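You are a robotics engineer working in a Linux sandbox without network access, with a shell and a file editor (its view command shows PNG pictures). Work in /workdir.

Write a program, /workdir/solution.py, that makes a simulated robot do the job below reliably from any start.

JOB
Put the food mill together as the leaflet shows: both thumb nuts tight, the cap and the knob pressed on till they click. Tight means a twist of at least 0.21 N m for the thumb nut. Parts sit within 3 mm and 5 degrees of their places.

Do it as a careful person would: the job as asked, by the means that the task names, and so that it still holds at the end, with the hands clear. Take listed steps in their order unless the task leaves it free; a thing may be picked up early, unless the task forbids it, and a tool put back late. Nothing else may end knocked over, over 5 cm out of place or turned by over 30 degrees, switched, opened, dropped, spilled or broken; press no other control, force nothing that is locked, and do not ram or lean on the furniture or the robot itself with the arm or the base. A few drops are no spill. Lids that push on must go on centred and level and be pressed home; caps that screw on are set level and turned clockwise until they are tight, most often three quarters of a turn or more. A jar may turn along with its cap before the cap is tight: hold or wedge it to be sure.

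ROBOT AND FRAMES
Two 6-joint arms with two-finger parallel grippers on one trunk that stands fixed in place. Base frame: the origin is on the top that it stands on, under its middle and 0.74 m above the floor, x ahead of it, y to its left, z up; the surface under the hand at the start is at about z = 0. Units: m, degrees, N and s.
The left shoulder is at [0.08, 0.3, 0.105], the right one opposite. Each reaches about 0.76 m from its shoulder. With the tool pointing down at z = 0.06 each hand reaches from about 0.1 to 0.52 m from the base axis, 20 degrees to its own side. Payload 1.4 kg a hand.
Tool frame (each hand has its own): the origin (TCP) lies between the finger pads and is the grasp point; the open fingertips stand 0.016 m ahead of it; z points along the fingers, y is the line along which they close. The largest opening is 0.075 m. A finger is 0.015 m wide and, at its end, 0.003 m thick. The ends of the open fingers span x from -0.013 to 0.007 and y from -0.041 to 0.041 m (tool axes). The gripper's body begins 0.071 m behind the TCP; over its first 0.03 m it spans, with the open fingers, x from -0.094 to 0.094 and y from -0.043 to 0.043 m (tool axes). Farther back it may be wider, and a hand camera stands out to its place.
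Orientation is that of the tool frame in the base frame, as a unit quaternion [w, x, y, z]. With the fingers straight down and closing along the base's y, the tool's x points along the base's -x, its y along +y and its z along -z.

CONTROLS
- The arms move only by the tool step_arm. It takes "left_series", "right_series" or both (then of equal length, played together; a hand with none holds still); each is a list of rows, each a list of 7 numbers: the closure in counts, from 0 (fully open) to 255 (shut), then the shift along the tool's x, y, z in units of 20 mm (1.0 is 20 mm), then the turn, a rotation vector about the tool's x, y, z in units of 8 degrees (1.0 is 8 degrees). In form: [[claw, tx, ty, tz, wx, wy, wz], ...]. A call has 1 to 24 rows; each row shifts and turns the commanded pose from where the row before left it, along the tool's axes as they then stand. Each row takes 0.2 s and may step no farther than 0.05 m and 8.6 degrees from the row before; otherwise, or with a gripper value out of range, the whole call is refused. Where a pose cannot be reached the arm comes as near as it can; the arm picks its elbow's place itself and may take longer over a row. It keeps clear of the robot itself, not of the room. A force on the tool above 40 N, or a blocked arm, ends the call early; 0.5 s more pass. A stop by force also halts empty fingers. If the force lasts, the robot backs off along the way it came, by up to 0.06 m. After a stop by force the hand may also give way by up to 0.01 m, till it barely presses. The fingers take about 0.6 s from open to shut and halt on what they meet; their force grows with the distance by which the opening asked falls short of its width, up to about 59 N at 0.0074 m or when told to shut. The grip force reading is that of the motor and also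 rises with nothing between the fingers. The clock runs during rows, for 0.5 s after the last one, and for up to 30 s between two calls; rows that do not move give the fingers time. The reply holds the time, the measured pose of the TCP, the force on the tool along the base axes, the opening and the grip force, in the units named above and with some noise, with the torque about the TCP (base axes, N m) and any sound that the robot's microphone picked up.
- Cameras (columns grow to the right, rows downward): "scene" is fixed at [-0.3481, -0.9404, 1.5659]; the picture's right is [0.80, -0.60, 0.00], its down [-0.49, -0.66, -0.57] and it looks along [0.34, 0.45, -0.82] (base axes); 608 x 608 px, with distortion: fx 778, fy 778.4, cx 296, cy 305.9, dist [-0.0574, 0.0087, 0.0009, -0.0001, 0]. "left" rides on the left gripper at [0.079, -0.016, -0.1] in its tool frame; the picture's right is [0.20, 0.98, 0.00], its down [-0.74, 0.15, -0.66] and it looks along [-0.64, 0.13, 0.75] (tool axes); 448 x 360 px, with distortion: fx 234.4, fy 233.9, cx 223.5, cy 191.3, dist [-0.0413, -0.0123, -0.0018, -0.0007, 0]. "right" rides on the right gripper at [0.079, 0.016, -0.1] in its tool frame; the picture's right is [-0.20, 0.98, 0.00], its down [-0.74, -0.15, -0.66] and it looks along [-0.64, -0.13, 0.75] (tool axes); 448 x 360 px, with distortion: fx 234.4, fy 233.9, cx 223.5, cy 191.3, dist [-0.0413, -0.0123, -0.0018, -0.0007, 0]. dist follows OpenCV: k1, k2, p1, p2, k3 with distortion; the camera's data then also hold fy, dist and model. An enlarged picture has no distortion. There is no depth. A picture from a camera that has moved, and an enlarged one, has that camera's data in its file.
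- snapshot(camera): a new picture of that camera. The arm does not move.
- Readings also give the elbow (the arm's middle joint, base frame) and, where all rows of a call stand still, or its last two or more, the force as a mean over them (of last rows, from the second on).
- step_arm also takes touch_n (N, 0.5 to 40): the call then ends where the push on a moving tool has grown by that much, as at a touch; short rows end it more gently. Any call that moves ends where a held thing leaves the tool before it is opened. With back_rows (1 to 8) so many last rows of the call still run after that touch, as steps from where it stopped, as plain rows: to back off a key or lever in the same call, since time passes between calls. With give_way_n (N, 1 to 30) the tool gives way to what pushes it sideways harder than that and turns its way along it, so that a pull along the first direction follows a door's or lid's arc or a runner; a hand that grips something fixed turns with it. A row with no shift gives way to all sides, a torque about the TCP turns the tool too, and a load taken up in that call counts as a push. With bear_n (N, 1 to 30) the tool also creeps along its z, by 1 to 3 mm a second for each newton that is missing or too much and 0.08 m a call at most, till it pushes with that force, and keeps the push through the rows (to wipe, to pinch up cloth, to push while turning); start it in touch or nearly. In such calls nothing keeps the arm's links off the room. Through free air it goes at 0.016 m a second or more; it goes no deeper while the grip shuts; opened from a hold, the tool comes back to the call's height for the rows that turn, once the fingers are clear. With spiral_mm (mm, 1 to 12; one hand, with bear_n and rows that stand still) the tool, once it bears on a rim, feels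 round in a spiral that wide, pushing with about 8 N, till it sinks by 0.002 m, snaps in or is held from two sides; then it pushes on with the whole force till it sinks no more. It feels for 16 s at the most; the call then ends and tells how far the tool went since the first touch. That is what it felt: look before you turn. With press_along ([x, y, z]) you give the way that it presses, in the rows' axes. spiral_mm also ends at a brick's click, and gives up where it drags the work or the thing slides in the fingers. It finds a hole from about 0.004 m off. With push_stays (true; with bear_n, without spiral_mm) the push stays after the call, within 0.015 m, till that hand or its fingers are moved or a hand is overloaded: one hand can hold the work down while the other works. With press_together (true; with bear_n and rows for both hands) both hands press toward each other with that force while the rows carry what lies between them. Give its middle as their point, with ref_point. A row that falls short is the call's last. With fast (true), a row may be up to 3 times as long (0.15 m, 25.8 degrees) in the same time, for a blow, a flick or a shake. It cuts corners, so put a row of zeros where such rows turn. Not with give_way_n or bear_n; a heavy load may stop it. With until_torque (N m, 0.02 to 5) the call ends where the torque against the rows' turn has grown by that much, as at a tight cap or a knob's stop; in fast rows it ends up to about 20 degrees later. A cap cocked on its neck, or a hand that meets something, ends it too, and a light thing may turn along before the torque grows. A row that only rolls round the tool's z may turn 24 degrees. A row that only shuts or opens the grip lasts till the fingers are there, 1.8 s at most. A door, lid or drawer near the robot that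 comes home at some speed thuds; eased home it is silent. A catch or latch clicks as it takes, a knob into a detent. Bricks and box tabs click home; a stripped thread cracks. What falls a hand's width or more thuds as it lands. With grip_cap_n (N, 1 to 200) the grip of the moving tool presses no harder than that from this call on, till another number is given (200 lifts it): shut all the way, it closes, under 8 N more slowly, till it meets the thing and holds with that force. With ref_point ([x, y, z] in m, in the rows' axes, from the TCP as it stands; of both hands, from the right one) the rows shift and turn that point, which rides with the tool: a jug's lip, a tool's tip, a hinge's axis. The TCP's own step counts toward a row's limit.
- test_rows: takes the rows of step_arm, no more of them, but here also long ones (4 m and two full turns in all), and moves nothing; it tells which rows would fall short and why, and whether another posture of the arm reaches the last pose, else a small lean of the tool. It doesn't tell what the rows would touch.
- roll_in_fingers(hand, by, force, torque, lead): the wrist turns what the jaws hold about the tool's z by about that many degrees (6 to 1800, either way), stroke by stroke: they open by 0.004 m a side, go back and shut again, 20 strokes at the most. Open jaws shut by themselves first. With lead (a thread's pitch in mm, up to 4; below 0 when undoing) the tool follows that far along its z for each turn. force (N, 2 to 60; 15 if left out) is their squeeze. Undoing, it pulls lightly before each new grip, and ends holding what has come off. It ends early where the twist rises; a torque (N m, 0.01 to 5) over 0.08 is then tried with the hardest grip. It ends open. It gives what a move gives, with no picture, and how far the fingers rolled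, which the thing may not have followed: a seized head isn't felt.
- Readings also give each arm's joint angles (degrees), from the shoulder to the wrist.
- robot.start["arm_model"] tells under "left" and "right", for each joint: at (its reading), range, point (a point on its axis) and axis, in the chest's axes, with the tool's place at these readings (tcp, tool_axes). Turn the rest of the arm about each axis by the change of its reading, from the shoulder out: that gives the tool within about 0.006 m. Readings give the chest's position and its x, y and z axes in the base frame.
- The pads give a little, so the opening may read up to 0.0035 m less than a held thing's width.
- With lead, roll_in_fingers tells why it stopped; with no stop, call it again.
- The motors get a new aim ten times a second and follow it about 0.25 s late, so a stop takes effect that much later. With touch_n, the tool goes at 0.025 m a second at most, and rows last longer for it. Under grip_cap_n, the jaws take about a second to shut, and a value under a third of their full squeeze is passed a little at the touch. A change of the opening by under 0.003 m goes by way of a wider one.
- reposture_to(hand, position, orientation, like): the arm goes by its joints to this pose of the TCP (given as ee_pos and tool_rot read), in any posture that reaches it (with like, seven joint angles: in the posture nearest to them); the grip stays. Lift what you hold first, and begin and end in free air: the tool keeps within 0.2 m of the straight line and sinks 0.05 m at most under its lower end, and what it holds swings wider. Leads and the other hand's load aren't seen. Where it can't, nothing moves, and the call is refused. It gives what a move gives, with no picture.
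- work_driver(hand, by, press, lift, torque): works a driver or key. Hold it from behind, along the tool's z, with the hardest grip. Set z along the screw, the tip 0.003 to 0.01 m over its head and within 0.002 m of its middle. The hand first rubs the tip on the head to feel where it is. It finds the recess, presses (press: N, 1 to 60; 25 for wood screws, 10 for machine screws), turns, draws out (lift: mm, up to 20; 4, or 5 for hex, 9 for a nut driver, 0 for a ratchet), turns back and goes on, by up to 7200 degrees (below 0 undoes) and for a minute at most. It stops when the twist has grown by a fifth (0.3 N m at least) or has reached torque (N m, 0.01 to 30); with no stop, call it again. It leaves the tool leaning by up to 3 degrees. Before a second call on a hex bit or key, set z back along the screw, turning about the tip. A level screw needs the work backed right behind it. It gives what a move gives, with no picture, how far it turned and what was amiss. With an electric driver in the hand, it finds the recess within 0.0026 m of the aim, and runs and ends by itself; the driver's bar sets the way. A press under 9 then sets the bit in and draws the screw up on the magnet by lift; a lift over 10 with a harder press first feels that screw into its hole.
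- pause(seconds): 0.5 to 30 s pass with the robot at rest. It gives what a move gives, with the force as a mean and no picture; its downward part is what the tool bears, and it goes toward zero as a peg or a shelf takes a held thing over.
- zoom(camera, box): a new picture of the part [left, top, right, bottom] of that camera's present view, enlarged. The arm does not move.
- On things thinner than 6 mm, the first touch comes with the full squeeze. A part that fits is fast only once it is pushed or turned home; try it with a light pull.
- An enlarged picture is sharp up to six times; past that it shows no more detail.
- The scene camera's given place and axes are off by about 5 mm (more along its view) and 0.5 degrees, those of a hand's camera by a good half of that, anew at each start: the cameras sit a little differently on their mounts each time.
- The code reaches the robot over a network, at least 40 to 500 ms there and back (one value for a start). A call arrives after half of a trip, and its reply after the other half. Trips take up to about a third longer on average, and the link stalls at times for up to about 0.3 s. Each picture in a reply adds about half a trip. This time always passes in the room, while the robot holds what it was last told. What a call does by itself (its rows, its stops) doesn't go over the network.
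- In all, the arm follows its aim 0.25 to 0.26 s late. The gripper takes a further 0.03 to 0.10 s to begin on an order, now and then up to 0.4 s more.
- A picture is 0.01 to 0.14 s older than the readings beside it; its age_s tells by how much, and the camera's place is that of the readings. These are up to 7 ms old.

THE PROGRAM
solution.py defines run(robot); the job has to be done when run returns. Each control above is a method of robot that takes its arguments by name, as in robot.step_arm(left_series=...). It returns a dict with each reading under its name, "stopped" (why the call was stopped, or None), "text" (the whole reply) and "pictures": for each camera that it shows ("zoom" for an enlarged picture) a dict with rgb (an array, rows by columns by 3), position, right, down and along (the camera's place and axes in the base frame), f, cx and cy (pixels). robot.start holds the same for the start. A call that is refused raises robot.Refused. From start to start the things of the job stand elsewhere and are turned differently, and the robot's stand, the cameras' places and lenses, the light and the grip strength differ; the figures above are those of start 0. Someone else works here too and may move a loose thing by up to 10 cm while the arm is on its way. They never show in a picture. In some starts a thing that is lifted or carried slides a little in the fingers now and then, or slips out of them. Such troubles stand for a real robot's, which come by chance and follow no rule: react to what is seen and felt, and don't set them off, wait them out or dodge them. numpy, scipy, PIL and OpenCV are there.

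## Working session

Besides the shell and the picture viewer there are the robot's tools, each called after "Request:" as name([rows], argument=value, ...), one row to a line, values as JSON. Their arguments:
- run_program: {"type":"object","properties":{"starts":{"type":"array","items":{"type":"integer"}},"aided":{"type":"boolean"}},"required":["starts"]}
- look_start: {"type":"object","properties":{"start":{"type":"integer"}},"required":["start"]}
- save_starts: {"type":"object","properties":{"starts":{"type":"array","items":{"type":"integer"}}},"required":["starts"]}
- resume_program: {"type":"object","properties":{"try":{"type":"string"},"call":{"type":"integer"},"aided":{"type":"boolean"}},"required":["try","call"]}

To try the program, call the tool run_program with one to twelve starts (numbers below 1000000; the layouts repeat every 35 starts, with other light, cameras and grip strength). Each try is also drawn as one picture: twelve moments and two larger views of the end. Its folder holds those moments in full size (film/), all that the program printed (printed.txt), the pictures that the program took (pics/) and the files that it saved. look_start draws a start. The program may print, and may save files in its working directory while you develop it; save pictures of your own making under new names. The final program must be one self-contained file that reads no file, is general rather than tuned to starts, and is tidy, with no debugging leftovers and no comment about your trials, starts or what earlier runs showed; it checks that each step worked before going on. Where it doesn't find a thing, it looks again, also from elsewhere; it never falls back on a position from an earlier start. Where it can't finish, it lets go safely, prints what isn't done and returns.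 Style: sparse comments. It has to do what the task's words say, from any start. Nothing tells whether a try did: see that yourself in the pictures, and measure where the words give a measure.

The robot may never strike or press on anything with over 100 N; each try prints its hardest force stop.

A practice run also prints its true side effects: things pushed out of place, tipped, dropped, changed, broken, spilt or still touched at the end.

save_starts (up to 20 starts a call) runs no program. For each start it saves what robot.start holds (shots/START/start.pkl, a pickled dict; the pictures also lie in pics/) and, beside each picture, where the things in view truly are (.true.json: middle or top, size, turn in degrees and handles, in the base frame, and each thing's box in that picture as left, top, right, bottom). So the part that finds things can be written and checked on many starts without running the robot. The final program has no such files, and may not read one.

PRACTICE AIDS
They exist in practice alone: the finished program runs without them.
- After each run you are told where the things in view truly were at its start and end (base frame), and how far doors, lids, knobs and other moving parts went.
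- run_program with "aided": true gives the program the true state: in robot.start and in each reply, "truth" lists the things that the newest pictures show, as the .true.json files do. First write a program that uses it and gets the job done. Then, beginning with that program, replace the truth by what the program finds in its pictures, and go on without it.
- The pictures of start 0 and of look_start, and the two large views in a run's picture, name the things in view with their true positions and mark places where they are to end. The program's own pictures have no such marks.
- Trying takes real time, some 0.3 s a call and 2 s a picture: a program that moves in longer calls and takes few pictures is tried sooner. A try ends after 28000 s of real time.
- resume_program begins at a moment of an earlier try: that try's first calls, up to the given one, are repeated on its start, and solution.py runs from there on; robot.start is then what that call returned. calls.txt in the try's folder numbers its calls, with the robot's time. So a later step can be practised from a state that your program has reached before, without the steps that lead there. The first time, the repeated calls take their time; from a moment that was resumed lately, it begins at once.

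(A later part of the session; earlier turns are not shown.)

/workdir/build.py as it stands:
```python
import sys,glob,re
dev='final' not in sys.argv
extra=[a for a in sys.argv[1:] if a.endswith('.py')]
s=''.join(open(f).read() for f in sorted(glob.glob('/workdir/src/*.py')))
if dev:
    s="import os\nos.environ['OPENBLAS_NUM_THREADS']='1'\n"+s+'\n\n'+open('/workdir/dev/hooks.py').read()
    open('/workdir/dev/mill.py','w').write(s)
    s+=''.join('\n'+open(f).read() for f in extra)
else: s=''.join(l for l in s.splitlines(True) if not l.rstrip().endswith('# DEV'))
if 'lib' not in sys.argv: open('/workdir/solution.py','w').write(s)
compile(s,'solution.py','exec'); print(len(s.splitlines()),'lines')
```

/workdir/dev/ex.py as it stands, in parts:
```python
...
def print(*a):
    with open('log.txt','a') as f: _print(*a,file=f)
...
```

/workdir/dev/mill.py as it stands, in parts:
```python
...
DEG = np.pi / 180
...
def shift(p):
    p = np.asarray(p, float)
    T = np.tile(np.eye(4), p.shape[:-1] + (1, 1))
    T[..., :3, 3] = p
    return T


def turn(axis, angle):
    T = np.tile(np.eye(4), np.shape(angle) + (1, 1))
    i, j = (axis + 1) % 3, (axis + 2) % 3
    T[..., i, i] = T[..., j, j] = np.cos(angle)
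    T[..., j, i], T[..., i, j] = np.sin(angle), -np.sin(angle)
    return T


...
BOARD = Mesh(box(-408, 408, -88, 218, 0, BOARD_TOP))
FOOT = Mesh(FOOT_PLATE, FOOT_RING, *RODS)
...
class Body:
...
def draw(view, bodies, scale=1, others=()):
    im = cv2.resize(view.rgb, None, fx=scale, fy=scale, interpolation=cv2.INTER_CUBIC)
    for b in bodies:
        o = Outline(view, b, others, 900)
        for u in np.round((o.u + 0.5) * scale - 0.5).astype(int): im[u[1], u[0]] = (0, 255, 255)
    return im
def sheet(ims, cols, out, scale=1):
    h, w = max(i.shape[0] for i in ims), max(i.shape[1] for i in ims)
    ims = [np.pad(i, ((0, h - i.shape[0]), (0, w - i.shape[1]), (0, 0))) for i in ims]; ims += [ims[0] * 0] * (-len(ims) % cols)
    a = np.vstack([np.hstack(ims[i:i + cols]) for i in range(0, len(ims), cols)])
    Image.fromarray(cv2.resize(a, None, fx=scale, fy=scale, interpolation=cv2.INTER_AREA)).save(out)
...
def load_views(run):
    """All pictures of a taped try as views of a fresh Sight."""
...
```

Request:
run_program(starts=[0,1,3,4,7,8,9,12,13,15,18,19])

```text
start 0: the program crashed; ended at 146 s after 61 calls; force stops 0; side effects: mill foot is still touched; picture: runs/009_start0/film.png
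truly, at the start (base frame, m): catch bowl middle [0.392, -0.307, 0.039], turned -90.0 degrees; spacer tube middle [0.272, -0.247, 0.064], turned -90.0 degrees; spacer tube middle [0.207, -0.247, 0.064], turned -90.0 degrees; mill hopper middle [0.38, 0.223, 0.046], turned -90.0 degrees; sieve disc middle [0.232, 0.143, 0.028], turned -90.0 degrees; mill paddle middle [0.107, 0.132, 0.043], turned 144.0 degrees; thrust bush middle [0.169, -0.505, 0.014], turned 32.0 degrees; mill bridge middle [0.412, -0.062, 0.031], turned -90.0 degrees; mill crank middle [0.393, -0.437, 0.042], turned 0.0 degrees; thumb nut middle [0.125, -0.198, 0.009], turned 27.0 degrees; thumb nut middle [0.145, -0.371, 0.009], turned -134.0 degrees; spindle cap middle [0.143, -0.288, 0.009], turned 28.0 degrees; crank knob middle [0.246, -0.511, 0.021], turned 105.0 degrees; red napkin middle [0.353, 0.462, 0.035]; linen basket middle [0.427, 0.473, 0.033], turned 0.0 degrees; blue tea towel middle [0.407, 0.494, 0.019]
truly, at the end (base frame, m): catch bowl middle [0.392, -0.307, 0.039], turned -90.0 degrees; spacer tube middle [0.272, -0.247, 0.064], turned -90.0 degrees; spacer tube middle [0.207, -0.247, 0.064], turned -90.0 degrees; mill hopper middle [0.38, 0.223, 0.046], turned -90.0 degrees; sieve disc middle [0.232, 0.143, 0.028], turned -90.0 degrees; mill paddle middle [0.107, 0.132, 0.043], turned 144.0 degrees; thrust bush middle [0.169, -0.505, 0.014], turned 32.0 degrees; mill bridge middle [0.412, -0.062, 0.031], turned -90.0 degrees; mill crank middle [0.393, -0.437, 0.042], turned 0.0 degrees; thumb nut middle [0.125, -0.198, 0.009], turned 27.0 degrees; thumb nut middle [0.145, -0.371, 0.009], turned -134.0 degrees; spindle cap middle [0.143, -0.288, 0.009], turned 28.0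 degrees; crank knob middle [0.246, -0.511, 0.021], turned 105.0 degrees; mill foot middle [0.276, -0.066, 0.085], turned -80.0 degrees; mill board middle [0.322, -0.062, 0.016], turned -90.0 degrees; red napkin middle [0.353, 0.462, 0.035]
Traceback (most recent call last):
  File "solution.py", line 1044, in run
    views = S.get_bearings()
  File "solution.py", line 968, in get_bearings
    views += self.circle_foot(arm, 5)
             ~~~~~~~~~~~~~~~~^^^^^^^^
  File "solution.py", line 946, in circle_foot
    if self.go(arm, been[-1], space):
       ~~~~~~~^^^^^^^^^^^^^^^^^^^^^^
  File "solution.py", line 829, in go
    raise Trouble(f'the {arm.name} arm was stopped on its way')
<run_path>.Trouble: the right arm was stopped on its way

start 1: the program crashed; ended at 72 s after 35 calls; force stops 0; side effects: none; picture: runs/009_start1/film.png
truly, at the start (base frame, m): catch bowl middle [0.392, -0.207, 0.039], turned -90.0 degrees; spacer tube middle [0.272, -0.147, 0.064], turned -90.0 degrees; spacer tube middle [0.207, -0.147, 0.064], turned -90.0 degrees; mill hopper middle [0.38, 0.323, 0.046], turned -90.0 degrees; sieve disc middle [0.198, 0.261, 0.028], turned -98.0 degrees; mill paddle middle [0.136, 0.391, 0.045], turned 75.0 degrees; thrust bush middle [0.122, 0.02, 0.014], turned 127.0 degrees; mill bridge middle [0.412, 0.038, 0.031], turned -90.0 degrees; mill crank middle [0.393, -0.337, 0.042], turned 0.0 degrees; thumb nut middle [0.109, -0.119, 0.009], turned 24.0 degrees; thumb nut middle [0.416, -0.397, 0.009], turned 76.0 degrees; spindle cap middle [0.182, -0.364, 0.025], turned 103.0 degrees; yellow t-shirt middle [0.608, -0.29, 0.039]; shirt basket middle [0.599, -0.3, 0.033], turned -90.0 degrees; mill leaflet middle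 [0.597, 0.124, 0.133], turned -91.0 degrees; red napkin middle [0.353, 0.562, 0.035]
truly, at the end (base frame, m): catch bowl middle [0.392, -0.207, 0.039], turned -90.0 degrees; spacer tube middle [0.272, -0.147, 0.064], turned -90.0 degrees; spacer tube middle [0.207, -0.147, 0.064], turned -90.0 degrees; mill hopper middle [0.38, 0.323, 0.046], turned -90.0 degrees; sieve disc middle [0.198, 0.261, 0.028], turned -98.0 degrees; mill paddle middle [0.136, 0.391, 0.045], turned 75.0 degrees; thrust bush middle [0.122, 0.02, 0.014], turned 127.0 degrees; mill bridge middle [0.412, 0.038, 0.031], turned -90.0 degrees; mill crank middle [0.393, -0.337, 0.042], turned 0.0 degrees; thumb nut middle [0.109, -0.119, 0.009], turned 24.0 degrees; thumb nut middle [0.416, -0.397, 0.009], turned 76.0 degrees; spindle cap middle [0.182, -0.364, 0.025], turned 103.0 degrees; crank knob middle [0.201, -0.243, 0.037], turned 45.0 degrees; red napkin middle [0.353, 0.562, 0.035]; blue tea towel middle [0.407, 0.594, 0.019]; linen basket middle [0.427, 0.573, 0.033], turned 0.0 degrees
Traceback (most recent call last):
  File "solution.py", line 1044, in run
    views = S.get_bearings()
  File "solution.py", line 965, in get_bearings
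    raise Trouble('the foot of the mill is not to be seen')
<run_path>.Trouble: the foot of the mill is not to be seen

start 3: the program crashed; ended at 67 s after 35 calls; force stops 0; side effects: none; picture: runs/009_start3/film.png
truly, at the start (base frame, m): catch bowl middle [0.392, -0.507, 0.039], turned -90.0 degrees; spacer tube middle [0.272, -0.447, 0.064], turned -90.0 degrees; spacer tube middle [0.207, -0.447, 0.064], turned -90.0 degrees; mill hopper middle [0.38, 0.023, 0.046], turned -90.0 degrees; sieve disc middle [0.19, -0.065, 0.028], turned -16.0 degrees; mill paddle middle [0.127, 0.095, 0.045], turned 93.0 degrees; thrust bush middle [0.135, -0.536, 0.014], turned -92.0 degrees; mill bridge middle [0.412, -0.262, 0.031], turned -90.0 degrees; mill crank middle [0.393, -0.637, 0.042], turned 0.0 degrees; thumb nut middle [0.178, -0.647, 0.025], turned 160.0 degrees; thumb nut middle [0.267, -0.636, 0.025], turned 82.0 degrees; spindle cap middle [0.244, -0.718, 0.009], turned 168.0 degrees; crank knob middle [0.369, -0.726, 0.021], turned 151.0 degrees; blue tea towel middle [0.407, 0.294, 0.019]; red napkin middle [0.353, 0.262, 0.035]; linen basket middle [0.427, 0.273, 0.033], turned 0.0 degrees
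truly, at the end (base frame, m): catch bowl middle [0.392, -0.507, 0.039], turned -90.0 degrees; spacer tube middle [0.272, -0.447, 0.064], turned -90.0 degrees; spacer tube middle [0.207, -0.447, 0.064], turned -90.0 degrees; mill hopper middle [0.38, 0.023, 0.046], turned -90.0 degrees; sieve disc middle [0.19, -0.065, 0.028], turned -16.0 degrees; mill paddle middle [0.127, 0.095, 0.045], turned 93.0 degrees; thrust bush middle [0.135, -0.536, 0.014], turned -92.0 degrees; mill bridge middle [0.412, -0.262, 0.031], turned -90.0 degrees; mill crank middle [0.393, -0.637, 0.042], turned 0.0 degrees; thumb nut middle [0.178, -0.647, 0.025], turned 160.0 degrees; thumb nut middle [0.267, -0.636, 0.025], turned 82.0 degrees; spindle cap middle [0.244, -0.718, 0.009], turned 168.0 degrees; crank knob middle [0.369, -0.726, 0.021], turned 151.0 degrees; mill foot middle [0.257, -0.262, 0.085], turned -90.0 degrees; red napkin middle [0.353, 0.262, 0.035]; mill board middle [0.322, -0.262, 0.016], turned -90.0 degrees
Traceback (most recent call last):
  File "solution.py", line 1044, in run
    views = S.get_bearings()
  File "solution.py", line 965, in get_bearings
    raise Trouble('the foot of the mill is not to be seen')
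<run_path>.Trouble: the foot of the mill is not to be seen

start 4: the program crashed; ended at 95 s after 38 calls; force stops 0; side effects: none; picture: runs/009_start4/film.png
truly, at the start (base frame, m): catch bowl middle [0.392, -0.507, 0.039], turned -90.0 degrees; spacer tube middle [0.272, -0.447, 0.064], turned -90.0 degrees; spacer tube middle [0.207, -0.447, 0.064], turned -90.0 degrees; mill hopper middle [0.38, 0.023, 0.046], turned -90.0 degrees; sieve disc middle [0.232, -0.057, 0.028], turned -90.0 degrees; mill paddle middle [0.185, 0.11, 0.059], turned 6.0 degrees; thrust bush middle [0.252, -0.517, 0.03], turned 168.0 degrees; mill bridge middle [0.412, -0.262, 0.031], turned -90.0 degrees; mill crank middle [0.393, -0.637, 0.042], turned 0.0 degrees; thumb nut middle [0.41, -0.717, 0.009], turned 124.0 degrees; thumb nut middle [0.153, -0.498, 0.012], turned -19.0 degrees; spindle cap middle [0.122, -0.626, 0.009], turned -148.0 degrees; crank knob middle [0.217, -0.572, 0.037], turned 55.0 degrees; blue tea towel middle [0.407, 0.294, 0.019]; red napkin middle [0.353, 0.262, 0.035]; linen basket middle [0.427, 0.273, 0.033], turned 0.0 degrees
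truly, at the end (base frame, m): catch bowl middle [0.392, -0.507, 0.039], turned -90.0 degrees; spacer tube middle [0.272, -0.447, 0.064], turned -90.0 degrees; spacer tube middle [0.207, -0.447, 0.064], turned -90.0 degrees; mill hopper middle [0.38, 0.023, 0.046], turned -90.0 degrees; sieve disc middle [0.232, -0.057, 0.028], turned -90.0 degrees; mill paddle middle [0.185, 0.11, 0.059], turned 6.0 degrees; thrust bush middle [0.252, -0.517, 0.03], turned 168.0 degrees; mill bridge middle [0.412, -0.262, 0.031], turned -90.0 degrees; mill crank middle [0.393, -0.637, 0.042], turned 0.0 degrees; thumb nut middle [0.41, -0.717, 0.009], turned 124.0 degrees; thumb nut middle [0.153, -0.498, 0.012], turned -19.0 degrees; spindle cap middle [0.122, -0.626, 0.009], turned -148.0 degrees; crank knob middle [0.217, -0.572, 0.037], turned 55.0 degrees; mill foot middle [0.257, -0.262, 0.085], turned -90.0 degrees; mill board middle [0.322, -0.262, 0.016], turned -90.0 degrees
Traceback (most recent call last):
  File "solution.py", line 1044, in run
    views = S.get_bearings()
  File "solution.py", line 968, in get_bearings
    views += self.circle_foot(arm, 5)
             ~~~~~~~~~~~~~~~~^^^^^^^^
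  File "solution.py", line 946, in circle_foot
    if self.go(arm, been[-1], space):
       ~~~~~~~^^^^^^^^^^^^^^^^^^^^^^
  File "solution.py", line 829, in go
    raise Trouble(f'the {arm.name} arm was stopped on its way')
<run_path>.Trouble: the left arm was stopped on its way

start 7: the program crashed; ended at 172 s after 65 calls; force stops 0; side effects: none; picture: runs/009_start7/film.png
truly, at the start (base frame, m): catch bowl middle [0.402, -0.508, 0.039], turned -90.0 degrees; spacer tube middle [0.272, -0.447, 0.064], turned -90.0 degrees; spacer tube middle [0.207, -0.447, 0.064], turned -90.0 degrees; mill hopper middle [0.38, 0.023, 0.046], turned -90.0 degrees; sieve disc middle [0.205, -0.049, 0.028], turned 35.0 degrees; thrust bush middle [0.134, -0.603, 0.011], turned 102.0 degrees; mill bridge middle [0.412, -0.262, 0.031], turned -90.0 degrees; mill crank middle [0.393, -0.637, 0.042], turned 0.0 degrees; thumb nut middle [0.138, -0.417, 0.009], turned -76.0 degrees; thumb nut middle [0.124, -0.486, 0.009], turned 57.0 degrees; spindle cap middle [0.174, -0.542, 0.025], turned -90.0 degrees; crank knob middle [0.31, -0.702, 0.021], turned 179.0 degrees; blue tea towel middle [0.407, 0.294, 0.019]; red napkin middle [0.353, 0.262, 0.035]; linen basket middle [0.427, 0.273, 0.033], turned 0.0 degrees; green dish cloth middle [0.489, 0.277, 0.032]
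truly, at the end (base frame, m): catch bowl middle [0.402, -0.508, 0.039], turned -90.0 degrees; spacer tube middle [0.272, -0.447, 0.064], turned -90.0 degrees; spacer tube middle [0.207, -0.447, 0.064], turned -90.0 degrees; mill hopper middle [0.38, 0.023, 0.046], turned -90.0 degrees; sieve disc middle [0.205, -0.049, 0.028], turned 35.0 degrees; thrust bush middle [0.134, -0.603, 0.011], turned 102.0 degrees; mill bridge middle [0.412, -0.262, 0.031], turned -90.0 degrees; mill crank middle [0.393, -0.637, 0.042], turned 0.0 degrees; thumb nut middle [0.138, -0.417, 0.009], turned -76.0 degrees; thumb nut middle [0.124, -0.486, 0.009], turned 57.0 degrees; spindle cap middle [0.174, -0.542, 0.025], turned -90.0 degrees; crank knob middle [0.31, -0.702, 0.021], turned 179.0 degrees; mill foot middle [0.257, -0.262, 0.085], turned -90.0 degrees; mill board middle [0.322, -0.262, 0.016], turned -90.0 degrees; red napkin middle [0.353, 0.262, 0.035]; blue tea towel middle [0.407, 0.294, 0.019]
Traceback (most recent call last):
  File "solution.py", line 1044, in run
    views = S.get_bearings()
  File "solution.py", line 971, in get_bearings
    raise Trouble('the arms could not be calibrated')
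<run_path>.Trouble: the arms could not be calibrated

start 8: the program crashed; ended at 139 s after 63 calls; force stops 0; side effects: none; picture: runs/009_start8/film.png
truly, at the start (base frame, m): catch bowl middle [0.392, -0.507, 0.039], turned -90.0 degrees; spacer tube middle [0.272, -0.447, 0.064], turned -90.0 degrees; spacer tube middle [0.207, -0.447, 0.064], turned -90.0 degrees; mill hopper middle [0.38, 0.023, 0.046], turned -90.0 degrees; sieve disc middle [0.232, -0.057, 0.028], turned -90.0 degrees; mill paddle middle [0.208, 0.13, 0.059], turned -75.0 degrees; thrust bush middle [0.472, -0.379, 0.03], turned 123.0 degrees; mill bridge middle [0.412, -0.262, 0.031], turned -90.0 degrees; mill crank middle [0.393, -0.637, 0.042], turned 0.0 degrees; thumb nut middle [0.436, -0.701, 0.009], turned 124.0 degrees; thumb nut middle [0.138, -0.563, 0.015], turned -87.0 degrees; spindle cap middle [0.245, -0.654, 0.025], turned 114.0 degrees; crank knob middle [0.17, -0.645, 0.037], turned 38.0 degrees; blue tea towel middle [0.407, 0.294, 0.019]; red napkin middle [0.353, 0.262, 0.035]; linen basket middle [0.427, 0.273, 0.033], turned 0.0 degrees
truly, at the end (base frame, m): catch bowl middle [0.392, -0.507, 0.039], turned -90.0 degrees; spacer tube middle [0.272, -0.447, 0.064], turned -90.0 degrees; spacer tube middle [0.207, -0.447, 0.064], turned -90.0 degrees; mill hopper middle [0.38, 0.023, 0.046], turned -90.0 degrees; sieve disc middle [0.232, -0.057, 0.028], turned -90.0 degrees; mill paddle middle [0.208, 0.13, 0.059], turned -75.0 degrees; thrust bush middle [0.472, -0.379, 0.03], turned 123.0 degrees; mill bridge middle [0.412, -0.262, 0.031], turned -90.0 degrees; mill crank middle [0.393, -0.637, 0.042], turned 0.0 degrees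; thumb nut middle [0.436, -0.701, 0.009], turned 124.0 degrees; thumb nut middle [0.138, -0.563, 0.015], turned -87.0 degrees; spindle cap middle [0.245, -0.654, 0.025], turned 114.0 degrees; crank knob middle [0.17, -0.645, 0.037], turned 38.0 degrees; mill foot middle [0.257, -0.262, 0.085], turned -90.0 degrees; mill board middle [0.322, -0.262, 0.016], turned -90.0 degrees; red napkin middle [0.353, 0.262, 0.035]
Traceback (most recent call last):
  File "solution.py", line 1044, in run
    views = S.get_bearings()
  File "solution.py", line 971, in get_bearings
    raise Trouble('the arms could not be calibrated')
<run_path>.Trouble: the arms could not be calibrated

start 9: the program crashed; ended at 69 s after 35 calls; force stops 0; side effects: none; picture: runs/009_start9/film.png
truly, at the start (base frame, m): catch bowl middle [0.392, -0.507, 0.039], turned -90.0 degrees; spacer tube middle [0.272, -0.447, 0.064], turned -90.0 degrees; spacer tube middle [0.207, -0.447, 0.064], turned -90.0 degrees; mill hopper middle [0.38, 0.023, 0.046], turned -90.0 degrees; sieve disc middle [0.205, -0.041, 0.028], turned 76.0 degrees; mill paddle middle [0.138, 0.108, 0.045], turned -125.0 degrees; thrust bush middle [0.444, -0.691, 0.014], turned 81.0 degrees; mill bridge middle [0.412, -0.262, 0.031], turned -90.0 degrees; mill crank middle [0.393, -0.637, 0.042], turned 0.0 degrees; thumb nut middle [0.256, -0.574, 0.025], turned -116.0 degrees; thumb nut middle [0.397, -0.707, 0.009], turned 35.0 degrees; spindle cap middle [0.459, -0.372, 0.025], turned -21.0 degrees; crank knob middle [0.325, -0.789, 0.015], turned 10.0 degrees; red napkin middle [0.353, 0.262, 0.035]; blue tea towel middle [0.407, 0.294, 0.019]; linen basket middle [0.427, 0.273, 0.033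], turned 0.0 degrees
truly, at the end (base frame, m): catch bowl middle [0.392, -0.507, 0.039], turned -90.0 degrees; spacer tube middle [0.272, -0.447, 0.064], turned -90.0 degrees; spacer tube middle [0.207, -0.447, 0.064], turned -90.0 degrees; mill hopper middle [0.38, 0.023, 0.046], turned -90.0 degrees; sieve disc middle [0.205, -0.041, 0.028], turned 76.0 degrees; mill paddle middle [0.138, 0.108, 0.045], turned -125.0 degrees; thrust bush middle [0.444, -0.691, 0.014], turned 81.0 degrees; mill bridge middle [0.412, -0.262, 0.031], turned -90.0 degrees; mill crank middle [0.393, -0.637, 0.042], turned 0.0 degrees; thumb nut middle [0.256, -0.574, 0.025], turned -116.0 degrees; thumb nut middle [0.397, -0.707, 0.009], turned 35.0 degrees; spindle cap middle [0.459, -0.372, 0.025], turned -21.0 degrees; crank knob middle [0.325, -0.789, 0.015], turned 10.0 degrees; mill foot middle [0.257, -0.262, 0.085], turned -90.0 degrees; mill board middle [0.322, -0.262, 0.016], turned -90.0 degrees; red napkin middle [0.353, 0.262, 0.035]
Traceback (most recent call last):
  File "solution.py", line 1044, in run
    views = S.get_bearings()
  File "solution.py", line 965, in get_bearings
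    raise Trouble('the foot of the mill is not to be seen')
<run_path>.Trouble: the foot of the mill is not to be seen

start 12: the program crashed; ended at 142 s after 61 calls; force stops 0; side effects: mill foot is still touched; picture: runs/009_start12/film.png
truly, at the start (base frame, m): catch bowl middle [0.392, -0.307, 0.039], turned -90.0 degrees; spacer tube middle [0.272, -0.247, 0.064], turned -90.0 degrees; spacer tube middle [0.207, -0.247, 0.064], turned -90.0 degrees; mill hopper middle [0.342, 0.23, 0.046], turned -91.0 degrees; sieve disc middle [0.176, 0.353, 0.027], turned 11.0 degrees; mill paddle middle [0.112, 0.123, 0.043], turned -150.0 degrees; thrust bush middle [0.467, -0.157, 0.03], turned 105.0 degrees; mill bridge middle [0.412, -0.062, 0.031], turned -90.0 degrees; mill crank middle [0.393, -0.437, 0.042], turned 0.0 degrees; thumb nut middle [0.371, -0.534, 0.009], turned -67.0 degrees; thumb nut middle [0.308, -0.452, 0.025], turned 127.0 degrees; crank knob middle [0.194, -0.524, 0.021], turned 57.0 degrees; red napkin middle [0.353, 0.462, 0.035]; linen basket middle [0.427, 0.473, 0.033], turned 0.0 degrees; green dish cloth middle [0.489, 0.477, 0.032]; blue tea towel middle [0.407, 0.494, 0.019]
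truly, at the end (base frame, m): catch bowl middle [0.392, -0.307, 0.039], turned -90.0 degrees; spacer tube middle [0.272, -0.247, 0.064], turned -90.0 degrees; spacer tube middle [0.207, -0.247, 0.064], turned -90.0 degrees; mill hopper middle [0.342, 0.23, 0.046], turned -91.0 degrees; sieve disc middle [0.176, 0.353, 0.027], turned 11.0 degrees; mill paddle middle [0.112, 0.123, 0.043], turned -150.0 degrees; thrust bush middle [0.467, -0.157, 0.03], turned 105.0 degrees; mill bridge middle [0.412, -0.062, 0.031], turned -90.0 degrees; mill crank middle [0.393, -0.437, 0.042], turned 0.0 degrees; thumb nut middle [0.371, -0.534, 0.009], turned -67.0 degrees; thumb nut middle [0.308, -0.452, 0.025], turned 127.0 degrees; crank knob middle [0.194, -0.524, 0.021], turned 57.0 degrees; mill foot middle [0.274, -0.066, 0.085], turned -81.0 degrees; mill board middle [0.322, -0.062, 0.016], turned -90.0 degrees; red napkin middle [0.353, 0.462, 0.035]; blue tea towel middle [0.407, 0.494, 0.019]
Traceback (most recent call last):
  File "solution.py", line 1044, in run
    views = S.get_bearings()
  File "solution.py", line 968, in get_bearings
    views += self.circle_foot(arm, 5)
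             ~~~~~~~~~~~~~~~~^^^^^^^^
  File "solution.py", line 946, in circle_foot
    if self.go(arm, been[-1], space):
       ~~~~~~~^^^^^^^^^^^^^^^^^^^^^^
  File "solution.py", line 829, in go
    raise Trouble(f'the {arm.name} arm was stopped on its way')
<run_path>.Trouble: the right arm was stopped on its way

start 13: the program crashed; ended at 155 s after 66 calls; force stops 0; side effects: none; picture: runs/009_start13/film.png
truly, at the start (base frame, m): catch bowl middle [0.392, -0.257, 0.039], turned -90.0 degrees; spacer tube middle [0.272, -0.197, 0.064], turned -90.0 degrees; mill hopper middle [0.38, 0.273, 0.046], turned -90.0 degrees; sieve disc middle [0.197, 0.195, 0.028], turned -55.0 degrees; mill paddle middle [0.207, 0.374, 0.059], turned 14.0 degrees; thrust bush middle [0.367, -0.442, 0.014], turned 24.0 degrees; mill bridge middle [0.412, -0.012, 0.031], turned -90.0 degrees; mill crank middle [0.393, -0.387, 0.042], turned 0.0 degrees; thumb nut middle [0.439, -0.437, 0.012], turned -135.0 degrees; thumb nut middle [0.152, 0.004, 0.009], turned -74.0 degrees; spindle cap middle [0.133, -0.332, 0.009], turned 23.0 degrees; crank knob middle [0.306, -0.475, 0.021], turned -178.0 degrees; yellow t-shirt middle [0.608, -0.34, 0.039]; shirt basket middle [0.599, -0.35, 0.033], turned -90.0 degrees; red napkin middle [0.353, 0.512, 0.035]; linen basket middle [0.427, 0.523, 0.033], turned 0.0 degrees
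truly, at the end (base frame, m): catch bowl middle [0.392, -0.257, 0.039], turned -90.0 degrees; spacer tube middle [0.272, -0.197, 0.064], turned -90.0 degrees; spacer tube middle [0.207, -0.197, 0.064], turned -90.0 degrees; mill hopper middle [0.38, 0.273, 0.046], turned -90.0 degrees; sieve disc middle [0.197, 0.195, 0.028], turned -55.0 degrees; mill paddle middle [0.207, 0.374, 0.059], turned 14.0 degrees; thrust bush middle [0.367, -0.442, 0.014], turned 24.0 degrees; mill bridge middle [0.412, -0.012, 0.031], turned -90.0 degrees; mill crank middle [0.393, -0.387, 0.042], turned 0.0 degrees; thumb nut middle [0.439, -0.437, 0.012], turned -135.0 degrees; thumb nut middle [0.152, 0.004, 0.009], turned -74.0 degrees; spindle cap middle [0.133, -0.332, 0.009], turned 23.0 degrees; crank knob middle [0.306, -0.475, 0.021], turned -178.0 degrees; red napkin middle [0.353, 0.512, 0.035]; blue tea towel middle [0.407, 0.544, 0.019]; linen basket middle [0.427, 0.523, 0.033], turned 0.0 degrees
Traceback (most recent call last):
  File "solution.py", line 1044, in run
    views = S.get_bearings()
  File "solution.py", line 971, in get_bearings
    raise Trouble('the arms could not be calibrated')
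<run_path>.Trouble: the arms could not be calibrated

start 15: the program crashed; ended at 138 s after 64 calls; force stops 0; side effects: none; picture: runs/009_start15/film.png
truly, at the start (base frame, m): catch bowl middle [0.379, -0.508, 0.039], turned 93.0 degrees; spacer tube middle [0.272, -0.447, 0.064], turned -90.0 degrees; spacer tube middle [0.207, -0.447, 0.064], turned -90.0 degrees; mill hopper middle [0.38, 0.023, 0.046], turned -90.0 degrees; sieve disc middle [0.22, -0.074, 0.028], turned 87.0 degrees; mill paddle middle [0.132, 0.067, 0.045], turned 79.0 degrees; thrust bush middle [0.131, -0.598, 0.011], turned -89.0 degrees; mill bridge middle [0.412, -0.262, 0.031], turned -90.0 degrees; mill crank middle [0.393, -0.637, 0.042], turned 0.0 degrees; thumb nut middle [0.264, -0.735, 0.009], turned 171.0 degrees; spindle cap middle [0.38, -0.71, 0.009], turned 10.0 degrees; crank knob middle [0.23, -0.708, 0.015], turned -55.0 degrees; red napkin middle [0.353, 0.262, 0.035]; blue tea towel middle [0.407, 0.294, 0.019]; linen basket middle [0.427, 0.273, 0.033], turned 0.0 degrees; green dish cloth middle [0.489, 0.277, 0.032]
truly, at the end (base frame, m): catch bowl middle [0.379, -0.508, 0.039], turned 93.0 degrees; spacer tube middle [0.272, -0.447, 0.064], turned -90.0 degrees; spacer tube middle [0.207, -0.447, 0.064], turned -90.0 degrees; mill hopper middle [0.38, 0.023, 0.046], turned -90.0 degrees; sieve disc middle [0.22, -0.074, 0.028], turned 87.0 degrees; mill paddle middle [0.132, 0.067, 0.045], turned 79.0 degrees; thrust bush middle [0.131, -0.598, 0.011], turned -89.0 degrees; mill bridge middle [0.412, -0.262, 0.031], turned -90.0 degrees; mill crank middle [0.393, -0.637, 0.042], turned 0.0 degrees; thumb nut middle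 [0.264, -0.735, 0.009], turned 171.0 degrees; thumb nut middle [0.146, -0.29, 0.009], turned 98.0 degrees; spindle cap middle [0.38, -0.71, 0.009], turned 10.0 degrees; crank knob middle [0.23, -0.708, 0.015], turned -55.0 degrees; mill foot middle [0.257, -0.262, 0.085], turned -90.0 degrees; mill board middle [0.322, -0.262, 0.016], turned -90.0 degrees; red napkin middle [0.353, 0.262, 0.035]
Traceback (most recent call last):
  File "solution.py", line 1044, in run
    views = S.get_bearings()
  File "solution.py", line 971, in get_bearings
    raise Trouble('the arms could not be calibrated')
<run_path>.Trouble: the arms could not be calibrated

start 18: the program crashed; ended at 154 s after 66 calls; force stops 0; side effects: none; picture: runs/009_start18/film.png
truly, at the start (base frame, m): catch bowl middle [0.392, -0.307, 0.039], turned -90.0 degrees; spacer tube middle [0.272, -0.247, 0.064], turned -90.0 degrees; spacer tube middle [0.207, -0.247, 0.064], turned -90.0 degrees; mill hopper middle [0.38, 0.223, 0.046], turned -90.0 degrees; sieve disc middle [0.202, 0.363, 0.024], turned -157.0 degrees; mill paddle middle [0.122, 0.024, 0.043], turned -178.0 degrees; thrust bush middle [0.494, -0.197, 0.011], turned -86.0 degrees; mill bridge middle [0.412, -0.062, 0.031], turned -90.0 degrees; mill crank middle [0.393, -0.437, 0.042], turned 0.0 degrees; thumb nut middle [0.22, -0.506, 0.009], turned 79.0 degrees; spindle cap middle [0.113, -0.236, 0.009], turned 140.0 degrees; crank knob middle [0.135, -0.126, 0.021], turned -23.0 degrees; red napkin middle [0.353, 0.462, 0.035]; linen basket middle [0.427, 0.473, 0.033], turned 0.0 degrees; green dish cloth middle [0.489, 0.477, 0.032]; blue tea towel middle [0.407, 0.494, 0.019]
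truly, at the end (base frame, m): catch bowl middle [0.392, -0.307, 0.039], turned -90.0 degrees; spacer tube middle [0.272, -0.247, 0.064], turned -90.0 degrees; spacer tube middle [0.207, -0.247, 0.064], turned -90.0 degrees; mill hopper middle [0.38, 0.223, 0.046], turned -90.0 degrees; sieve disc middle [0.202, 0.363, 0.024], turned -157.0 degrees; mill paddle middle [0.122, 0.024, 0.043], turned -178.0 degrees; thrust bush middle [0.494, -0.197, 0.011], turned -86.0 degrees; mill bridge middle [0.412, -0.062, 0.031], turned -90.0 degrees; mill crank middle [0.393, -0.437, 0.042], turned 0.0 degrees; thumb nut middle [0.22, -0.506, 0.009], turned 79.0 degrees; thumb nut middle [0.116, -0.404, 0.009], turned 27.0 degrees; spindle cap middle [0.113, -0.236, 0.009], turned 140.0 degrees; crank knob middle [0.135, -0.126, 0.021], turned -23.0 degrees; red napkin middle [0.353, 0.462, 0.035]; blue tea towel middle [0.407, 0.494, 0.019]; linen basket middle [0.427, 0.473, 0.033], turned 0.0 degrees
Traceback (most recent call last):
  File "solution.py", line 1044, in run
    views = S.get_bearings()
  File "solution.py", line 971, in get_bearings
    raise Trouble('the arms could not be calibrated')
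<run_path>.Trouble: the arms could not be calibrated

start 19: the program crashed; ended at 147 s after 65 calls; force stops 0; side effects: none; picture: runs/009_start19/film.png
truly, at the start (base frame, m): catch bowl middle [0.392, -0.507, 0.039], turned -90.0 degrees; spacer tube middle [0.272, -0.447, 0.064], turned -90.0 degrees; spacer tube middle [0.207, -0.447, 0.064], turned -90.0 degrees; mill hopper middle [0.38, 0.023, 0.046], turned -90.0 degrees; sieve disc middle [0.14, -0.027, 0.022], turned -166.0 degrees; mill paddle middle [0.136, 0.121, 0.051], turned 139.0 degrees; thrust bush middle [0.145, -0.536, 0.011], turned -102.0 degrees; mill bridge middle [0.412, -0.262, 0.031], turned -90.0 degrees; mill crank middle [0.393, -0.637, 0.042], turned 0.0 degrees; thumb nut middle [0.45, -0.702, 0.009], turned -136.0 degrees; thumb nut middle [0.257, -0.723, 0.009], turned 34.0 degrees; spindle cap middle [0.108, -0.526, 0.009], turned -165.0 degrees; crank knob middle [0.29, -0.649, 0.037], turned -26.0 degrees; blue tea towel middle [0.407, 0.294, 0.019]; red napkin middle [0.353, 0.262, 0.035]; linen basket middle [0.427, 0.273, 0.033], turned 0.0 degrees
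truly, at the end (base frame, m): catch bowl middle [0.392, -0.507, 0.039], turned -90.0 degrees; spacer tube middle [0.272, -0.447, 0.064], turned -90.0 degrees; spacer tube middle [0.207, -0.447, 0.064], turned -90.0 degrees; mill hopper middle [0.38, 0.023, 0.046], turned -90.0 degrees; sieve disc middle [0.14, -0.027, 0.022], turned -166.0 degrees; mill paddle middle [0.136, 0.121, 0.051], turned 139.0 degrees; thrust bush middle [0.145, -0.536, 0.011], turned -102.0 degrees; mill bridge middle [0.412, -0.262, 0.031], turned -90.0 degrees; mill crank middle [0.393, -0.637, 0.042], turned 0.0 degrees; thumb nut middle [0.45, -0.702, 0.009], turned -136.0 degrees; thumb nut middle [0.257, -0.723, 0.009], turned 34.0 degrees; spindle cap middle [0.108, -0.526, 0.009], turned -165.0 degrees; crank knob middle [0.29, -0.649, 0.037], turned -26.0 degrees; mill foot middle [0.257, -0.262, 0.085], turned -90.0 degrees; mill board middle [0.322, -0.262, 0.016], turned -90.0 degrees; red napkin middle [0.353, 0.262, 0.035]
Traceback (most recent call last):
  File "solution.py", line 1044, in run
    views = S.get_bearings()
  File "solution.py", line 971, in get_bearings
    raise Trouble('the arms could not be calibrated')
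<run_path>.Trouble: the arms could not be calibrated
```

```bash
cd /workdir/runs && for s in 0 1 3 4 7 8 12 13; do echo == $s; cat 009_start$s/log.txt | cut -c1-200; done
```

```text
== 0
  38.8 #19 c2 lens left [3.282 1.977 0.853] 0.481
  65.0 #33 c4 lens right [ 0.849 -1.514  2.474] 0.650
  70.8 #35 c5 foot 0.701 [ 0.168 -0.056] [ -0.  -0. -90.]
  70.8 #35 c5 cal (40, 28) [ 2.507  1.039 -7.661  6.193  1.759 -3.606] [ 4.86  -0.638 -8.64   6.79   0.671  3.428] [ 0.189 -0.043 -0.   ] -87.348 0.222
  70.8 #35 c6 cal (20, 14) [ 3.298  3.912 -9.113  6.31   2.108 -3.52 ] [ 5.026  0.084 -8.93   6.455  0.761  3.83 ] [ 0.189 -0.043 -0.001] -87.494 0.284
  70.8 #35 c6 cal (7, 4) [ 2.53   3.728 -8.307  5.892  1.402 -4.258] [  3.193   1.584 -10.533   7.297  -0.427   2.261] [ 0.189 -0.043 -0.001] -87.552 0.482
 145.5 #61 c9 move stopped None [ 0.012 -0.071  1.732  7.694  1.838  2.295]
== 1
  38.9 #19 c2 lens left [-0.09  -1.231  0.865] 0.654
  65.6 #33 c4 lens right [2.969 1.257 0.986] 0.544
  71.4 #35 c5 foot 0.559 [ 0.176 -0.04 ] [  0.   0. -85.]
== 3
  36.5 #19 c2 lens left [-0.01  -1.413  0.319] 0.648
  61.5 #33 c4 lens right [-0.567  3.504 -0.839] 0.448
  67.0 #35 c5 foot 0.560 [ 0.168 -0.176] [ -0.  -0. -95.]
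== 4
  43.8 #19 c2 lens left [ 0.614 -2.951  5.467] 0.447
  74.5 #33 c4 lens right [-0.862  2.245  3.053] 0.592
  80.8 #35 c5 foot 0.752 [ 0.184 -0.256] [  0.   0. -85.]
  80.8 #35 c6 cal (40, 28) [ 1.237  7.089 -3.232 -1.407 -0.557  0.481] [-0.046 -0.94  -9.593  7.153 -0.889 -1.866] [ 0.215 -0.253 -0.   ] -87.176 0.157
  80.8 #35 c6 cal (20, 14) [ 0.577  7.725 -3.892 -0.825 -0.802 -0.896] [ 1.217 -0.913 -9.846  6.845 -0.238 -1.423] [ 0.216 -0.254 -0.   ] -87.092 0.200
  80.8 #35 c6 cal (7, 4) [ 0.954  8.362 -4.414 -0.78  -0.708 -0.411] [ 1.903 -1.144 -9.686  6.786  0.154 -0.485] [ 0.217 -0.254 -0.001] -87.140 0.395
  94.5 #38 c8 move stopped None [-10.86   -0.964   0.615   4.09   -9.114 -31.879]
== 7
  41.7 #19 c2 lens left [ 1.041 -0.194 -0.21 ] 0.687
  69.1 #33 c4 lens right [-1.792 -0.188  2.084] 0.545
  75.0 #35 c5 foot 0.716 [ 0.184 -0.256] [  0.   0. -80.]
  75.0 #35 c6 cal (40, 28) [-1.316 -1.662  0.133 -3.379  0.846 -5.156] [-0.216  2.204 -8.497  6.988 -0.636 -3.941] [ 0.204 -0.249 -0.   ] -82.976 0.172
  75.0 #35 c6 cal (20, 14) [-1.949  0.982  0.685 -5.619  1.782 -7.506] [-5.48  -0.895 -7.247  7.084 -2.587 -8.728] [ 0.205 -0.252 -0.   ] -84.763 0.184
  75.0 #35 c6 cal (7, 4) [-3.845  1.266 -0.418 -4.792  0.205 -8.928] [-3.336 -0.694 -6.74   6.664 -1.483 -6.309] [ 0.205 -0.25  -0.   ] -85.129 0.375
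 171.8 #65 c12 cal (24, 14) [ -6.794   1.463  -1.194  -4.34   -1.965 -11.013] [-3.652  0.285 -8.363  7.665 -1.565 -6.867] [ 0.206 -0.25  -0.   ] -84.817 0.119
 171.8 #65 c13 cal (7, 5) [ -6.897   1.     -0.504  -4.773  -1.979 -11.057] [-3.314  0.466 -8.021  7.33  -1.556 -6.86 ] [ 0.206 -0.249 -0.   ] -84.705 0.324
 171.8 #65 c14 cal (4, 3) [ -6.889   0.649  -0.114  -5.012  -1.949 -11.07 ] [-3.415  0.801 -8.175  7.377 -1.587 -6.828] [ 0.206 -0.249 -0.   ] -84.874 0.334
== 8
  37.0 #19 c2 lens left [3.157 1.518 2.172] 0.475
  61.7 #33 c4 lens right [0.259 1.742 4.054] 0.567
  67.2 #35 c5 foot 0.763 [ 0.176 -0.256] [  0.   0. -85.]
  67.2 #35 c5 cal (40, 28) [ 2.294  5.589 -6.029  0.181  0.857 -1.087] [  1.823   2.612 -10.695   7.288  -0.623   2.732] [ 0.215 -0.252 -0.   ] -87.028 0.170
  67.2 #35 c6 cal (20, 14) [ 2.291  6.659 -5.609 -0.626  1.351 -1.543] [ 0.077  0.232 -8.545  6.41  -1.264  0.322] [ 0.212 -0.253 -0.001] -87.633 0.203
  67.2 #35 c6 cal (7, 4) [-0.494  6.89  -6.626  0.194 -0.501 -4.232] [ 1.847  0.397 -8.627  6.493 -0.379  1.813] [ 0.212 -0.251 -0.001] -87.271 0.396
 139.4 #63 c9 cal (24, 14) [ 0.934  5.39  -4.729 -0.437  0.524 -4.078] [  2.86    4.199 -11.695   7.511  -0.615   2.884] [ 0.216 -0.249 -0.001] -86.597 0.154
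 139.4 #63 c9 cal (7, 5) [ 1.227  5.08  -4.091 -0.783  0.448 -3.86 ] [  3.132   4.041 -11.25    6.876  -0.785   2.596] [ 0.217 -0.247 -0.002] -86.222 0.343
 139.4 #63 c10 cal (4, 3) [ 1.139  4.946 -3.635 -1.221  0.277 -3.871] [  3.163   4.048 -11.038   6.605  -0.79    2.65 ] [ 0.217 -0.245 -0.002] -86.253 0.353
== 12
  36.3 #19 c2 lens left [-0.07  -0.688  5.026] 0.561
  60.9 #33 c4 lens right [1.157 1.549 1.002] 0.614
  66.2 #35 c5 foot 0.645 [ 0.16  -0.048] [ -0.  -0. -90.]
  66.2 #35 c6 cal (40, 28) [ 1.392  1.717 -6.118  3.468  0.322 -3.43 ] [ 6.461  0.196 -8.966  7.065  1.676  2.162] [ 0.185 -0.038 -0.   ] -87.200 0.186
  66.2 #35 c6 cal (20, 14) [ 0.605  3.546 -8.446  4.83  -0.337 -4.498] [  7.14    3.49  -11.027   7.494   1.933   3.4  ] [ 0.186 -0.039 -0.001] -87.137 0.231
  66.2 #35 c7 cal (7, 4) [ 1.831  4.073 -8.226  4.633  0.452 -3.794] [  4.739   3.168 -11.304   7.833   0.489   0.805] [ 0.185 -0.04  -0.001] -87.092 0.392
 141.6 #61 c9 move stopped None [-0.042 -0.086  1.961  7.93   1.954  1.839]
== 13
  37.8 #19 c2 lens left [-4.205 -0.359 -2.81 ] 0.377
  63.3 #33 c4 lens right [-2.171  1.419  1.034] 0.417
  69.0 #35 c5 foot 0.687 [ 0.192 -0.072] [ -0.  -0. -90.]
  69.0 #35 c5 cal (40, 28) [ 1.881 -2.408 -4.234  3.228  0.83   1.901] [ 4.186  2.541 -5.95   4.652 -0.387 -2.301] [ 0.191 -0.064 -0.   ] -86.591 0.215
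  69.0 #35 c6 cal (20, 14) [-0.085 -1.186 -4.188  0.853  0.351  0.845] [ 3.43   4.444 -6.873  4.685 -0.544 -2.404] [ 0.194 -0.066 -0.   ] -86.917 0.214
  69.0 #35 c6 cal (7, 4) [-1.643 -1.126 -4.108  0.663 -0.565 -0.793] [ 4.533  4.236 -6.548  4.647  0.123 -1.669] [ 0.193 -0.068 -0.001] -86.647 0.451
 154.7 #66 c8 cal (24, 14) [-1.588 -2.18  -5.302  3.808  0.356 -0.776] [ 4.37   1.219 -4.23   4.916 -0.765 -2.139] [ 0.181 -0.074 -0.001] -86.391 0.149
 154.7 #66 c9 cal (7, 5) [-1.311 -1.246 -5.583  3.787  0.399 -0.889] [ 4.216  1.941 -4.674  4.94  -0.772 -2.507] [ 0.182 -0.072 -0.001] -86.367 0.294
 154.7 #66 c9 cal (4, 3) [-1.138 -1.081 -5.716  3.907  0.311 -0.877] [ 4.616  2.183 -4.831  4.864 -0.554 -2.02 ] [ 0.183 -0.07  -0.001] -86.391 0.318
```

View /workdir/runs/009_start0/film.png

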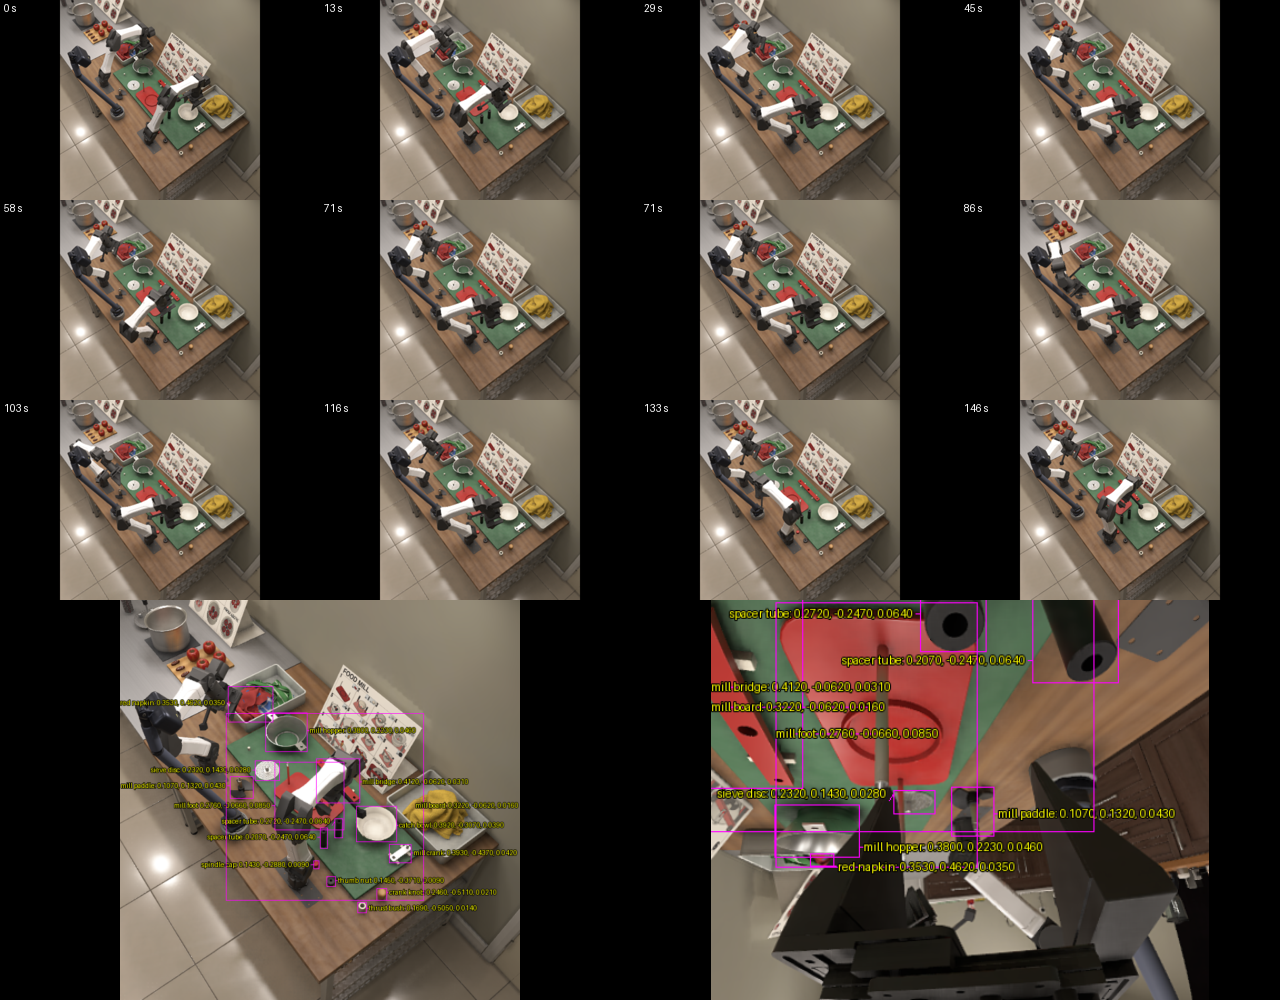

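```bash
cd /workdir && python3 build.py lib && cat > /tmp/a.py <<'E'
import sys; sys.path.insert(0,'/workdir/dev')
from mill import *
S,V,R=load_views('009_start0')
for a in S.arms: print(a.base, a.given_lens)
foot=Body(FOOT,shift([.257,-.062,0])@turn(2,-90*DEG)); board=Body(BOARD,foot.T)
for v in V[:13]: print(v.n, v.T[:3,3], v.T[:3,2], None if v.q is None else v.q/DEG)
sheet([draw(v,[foot,board]) for v in V[:12]],4,'/tmp/o.png',0.8)
E
python3 /tmp/a.py
```

```text
1040 linesTraceback (most recent call last):
  File "/tmp/a.py", line 3, in <module>
    S,V,R=load_views('009_start0')
          ~~~~~~~~~~^^^^^^^^^^^^^^
  File "/workdir/dev/mill.py", line 1038, in load_views
    NOW[1] = k; V.append(S.snap({x.name: x for x in S.arms}.get(a['camera']), a.get('box')))
                         ~~~~~~^^^^^^^^^^^^^^^^^^^^^^^^^^^^^^^^^^^^^^^^^^^^^^^^^^^^^^^^^^^^
  File "/workdir/dev/mill.py", line 792, in snap
    reply = self.robot.snapshot(camera=name) if box is None else self.robot.zoom(camera=name, box=box)
            ~~~~~~~~~~~~~~~~~~~^^^^^^^^^^^^^
  File "/workdir/dev/mill.py", line 1030, in call
    r = s.reply(NOW[1]); NOW[0] = r.get('time_s', NOW[0]); return r
  File "/workdir/dev/mill.py", line 1024, in reply
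    d = dict(d); d['pictures'] = {c: dict(p, rgb=np.array(Image.open(glob.glob(f'{s.dir}/pics/{k:03d}_{c}.png')[0]).convert('RGB'))) for c, p in d['pictures'].items()}
                                                                     ~~~~~~~~~~~~~~~~~~~~~~~~~~~~~~~~~~~~~~~~~~^^^
IndexError: list index out of range
```

View /tmp/o.png

```text
The path /tmp/o.png does not exist. Please provide a valid path.
```

```bash
cd /workdir && ls runs/009_start0 runs/009_start0/pics | head -70 | tr '\n' ' '; head -20 runs/009_start0/calls.txt | cut -c1-150
```

```text
runs/009_start0: calls.txt film film.png log.txt pics printed.txt solution.py tape.pkl  runs/009_start0/pics: 000_left.json 000_left.png 000_right.json 000_right.png 000_scene.json 000_scene.png 012_left.json 012_left.png 014_left.json 014_left.png 017_left.json 017_left.png 019_left.json 019_left.png 022_left.json 022_left.png 024_left.json 024_left.png 029_right.json 029_right.png 032_right.json 032_right.png 034_right.json 034_right.png 037_right.json 037_right.png 039_right.json 039_right.png 042_right.json 042_right.png 045_scene.json 045_scene.png 049_left.json 049_left.png 053_left.json 053_left.png 057_left.json 057_left.png 060_left.json 060_left.png 064_left.json 064_left.png 071_right.json 071_right.png 075_right.json 075_right.png 077_right.json 077_right.png 1 3.4 s step_arm
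2 6.7 s step_arm
3 10.0 s step_arm
4 13.3 s step_arm
5 14.3 s reposture_to
6 16.6 s step_arm
7 17.5 s reposture_to
8 21.9 s step_arm
9 22.1 s snapshot
10 25.7 s step_arm
11 25.9 s snapshot
12 28.8 s step_arm
13 29.0 s snapshot
14 32.4 s step_arm
15 32.6 s snapshot
16 35.3 s step_arm
17 35.5 s snapshot
18 38.8 s step_arm
19 39.0 s snapshot
20 44.6 s step_arm
```

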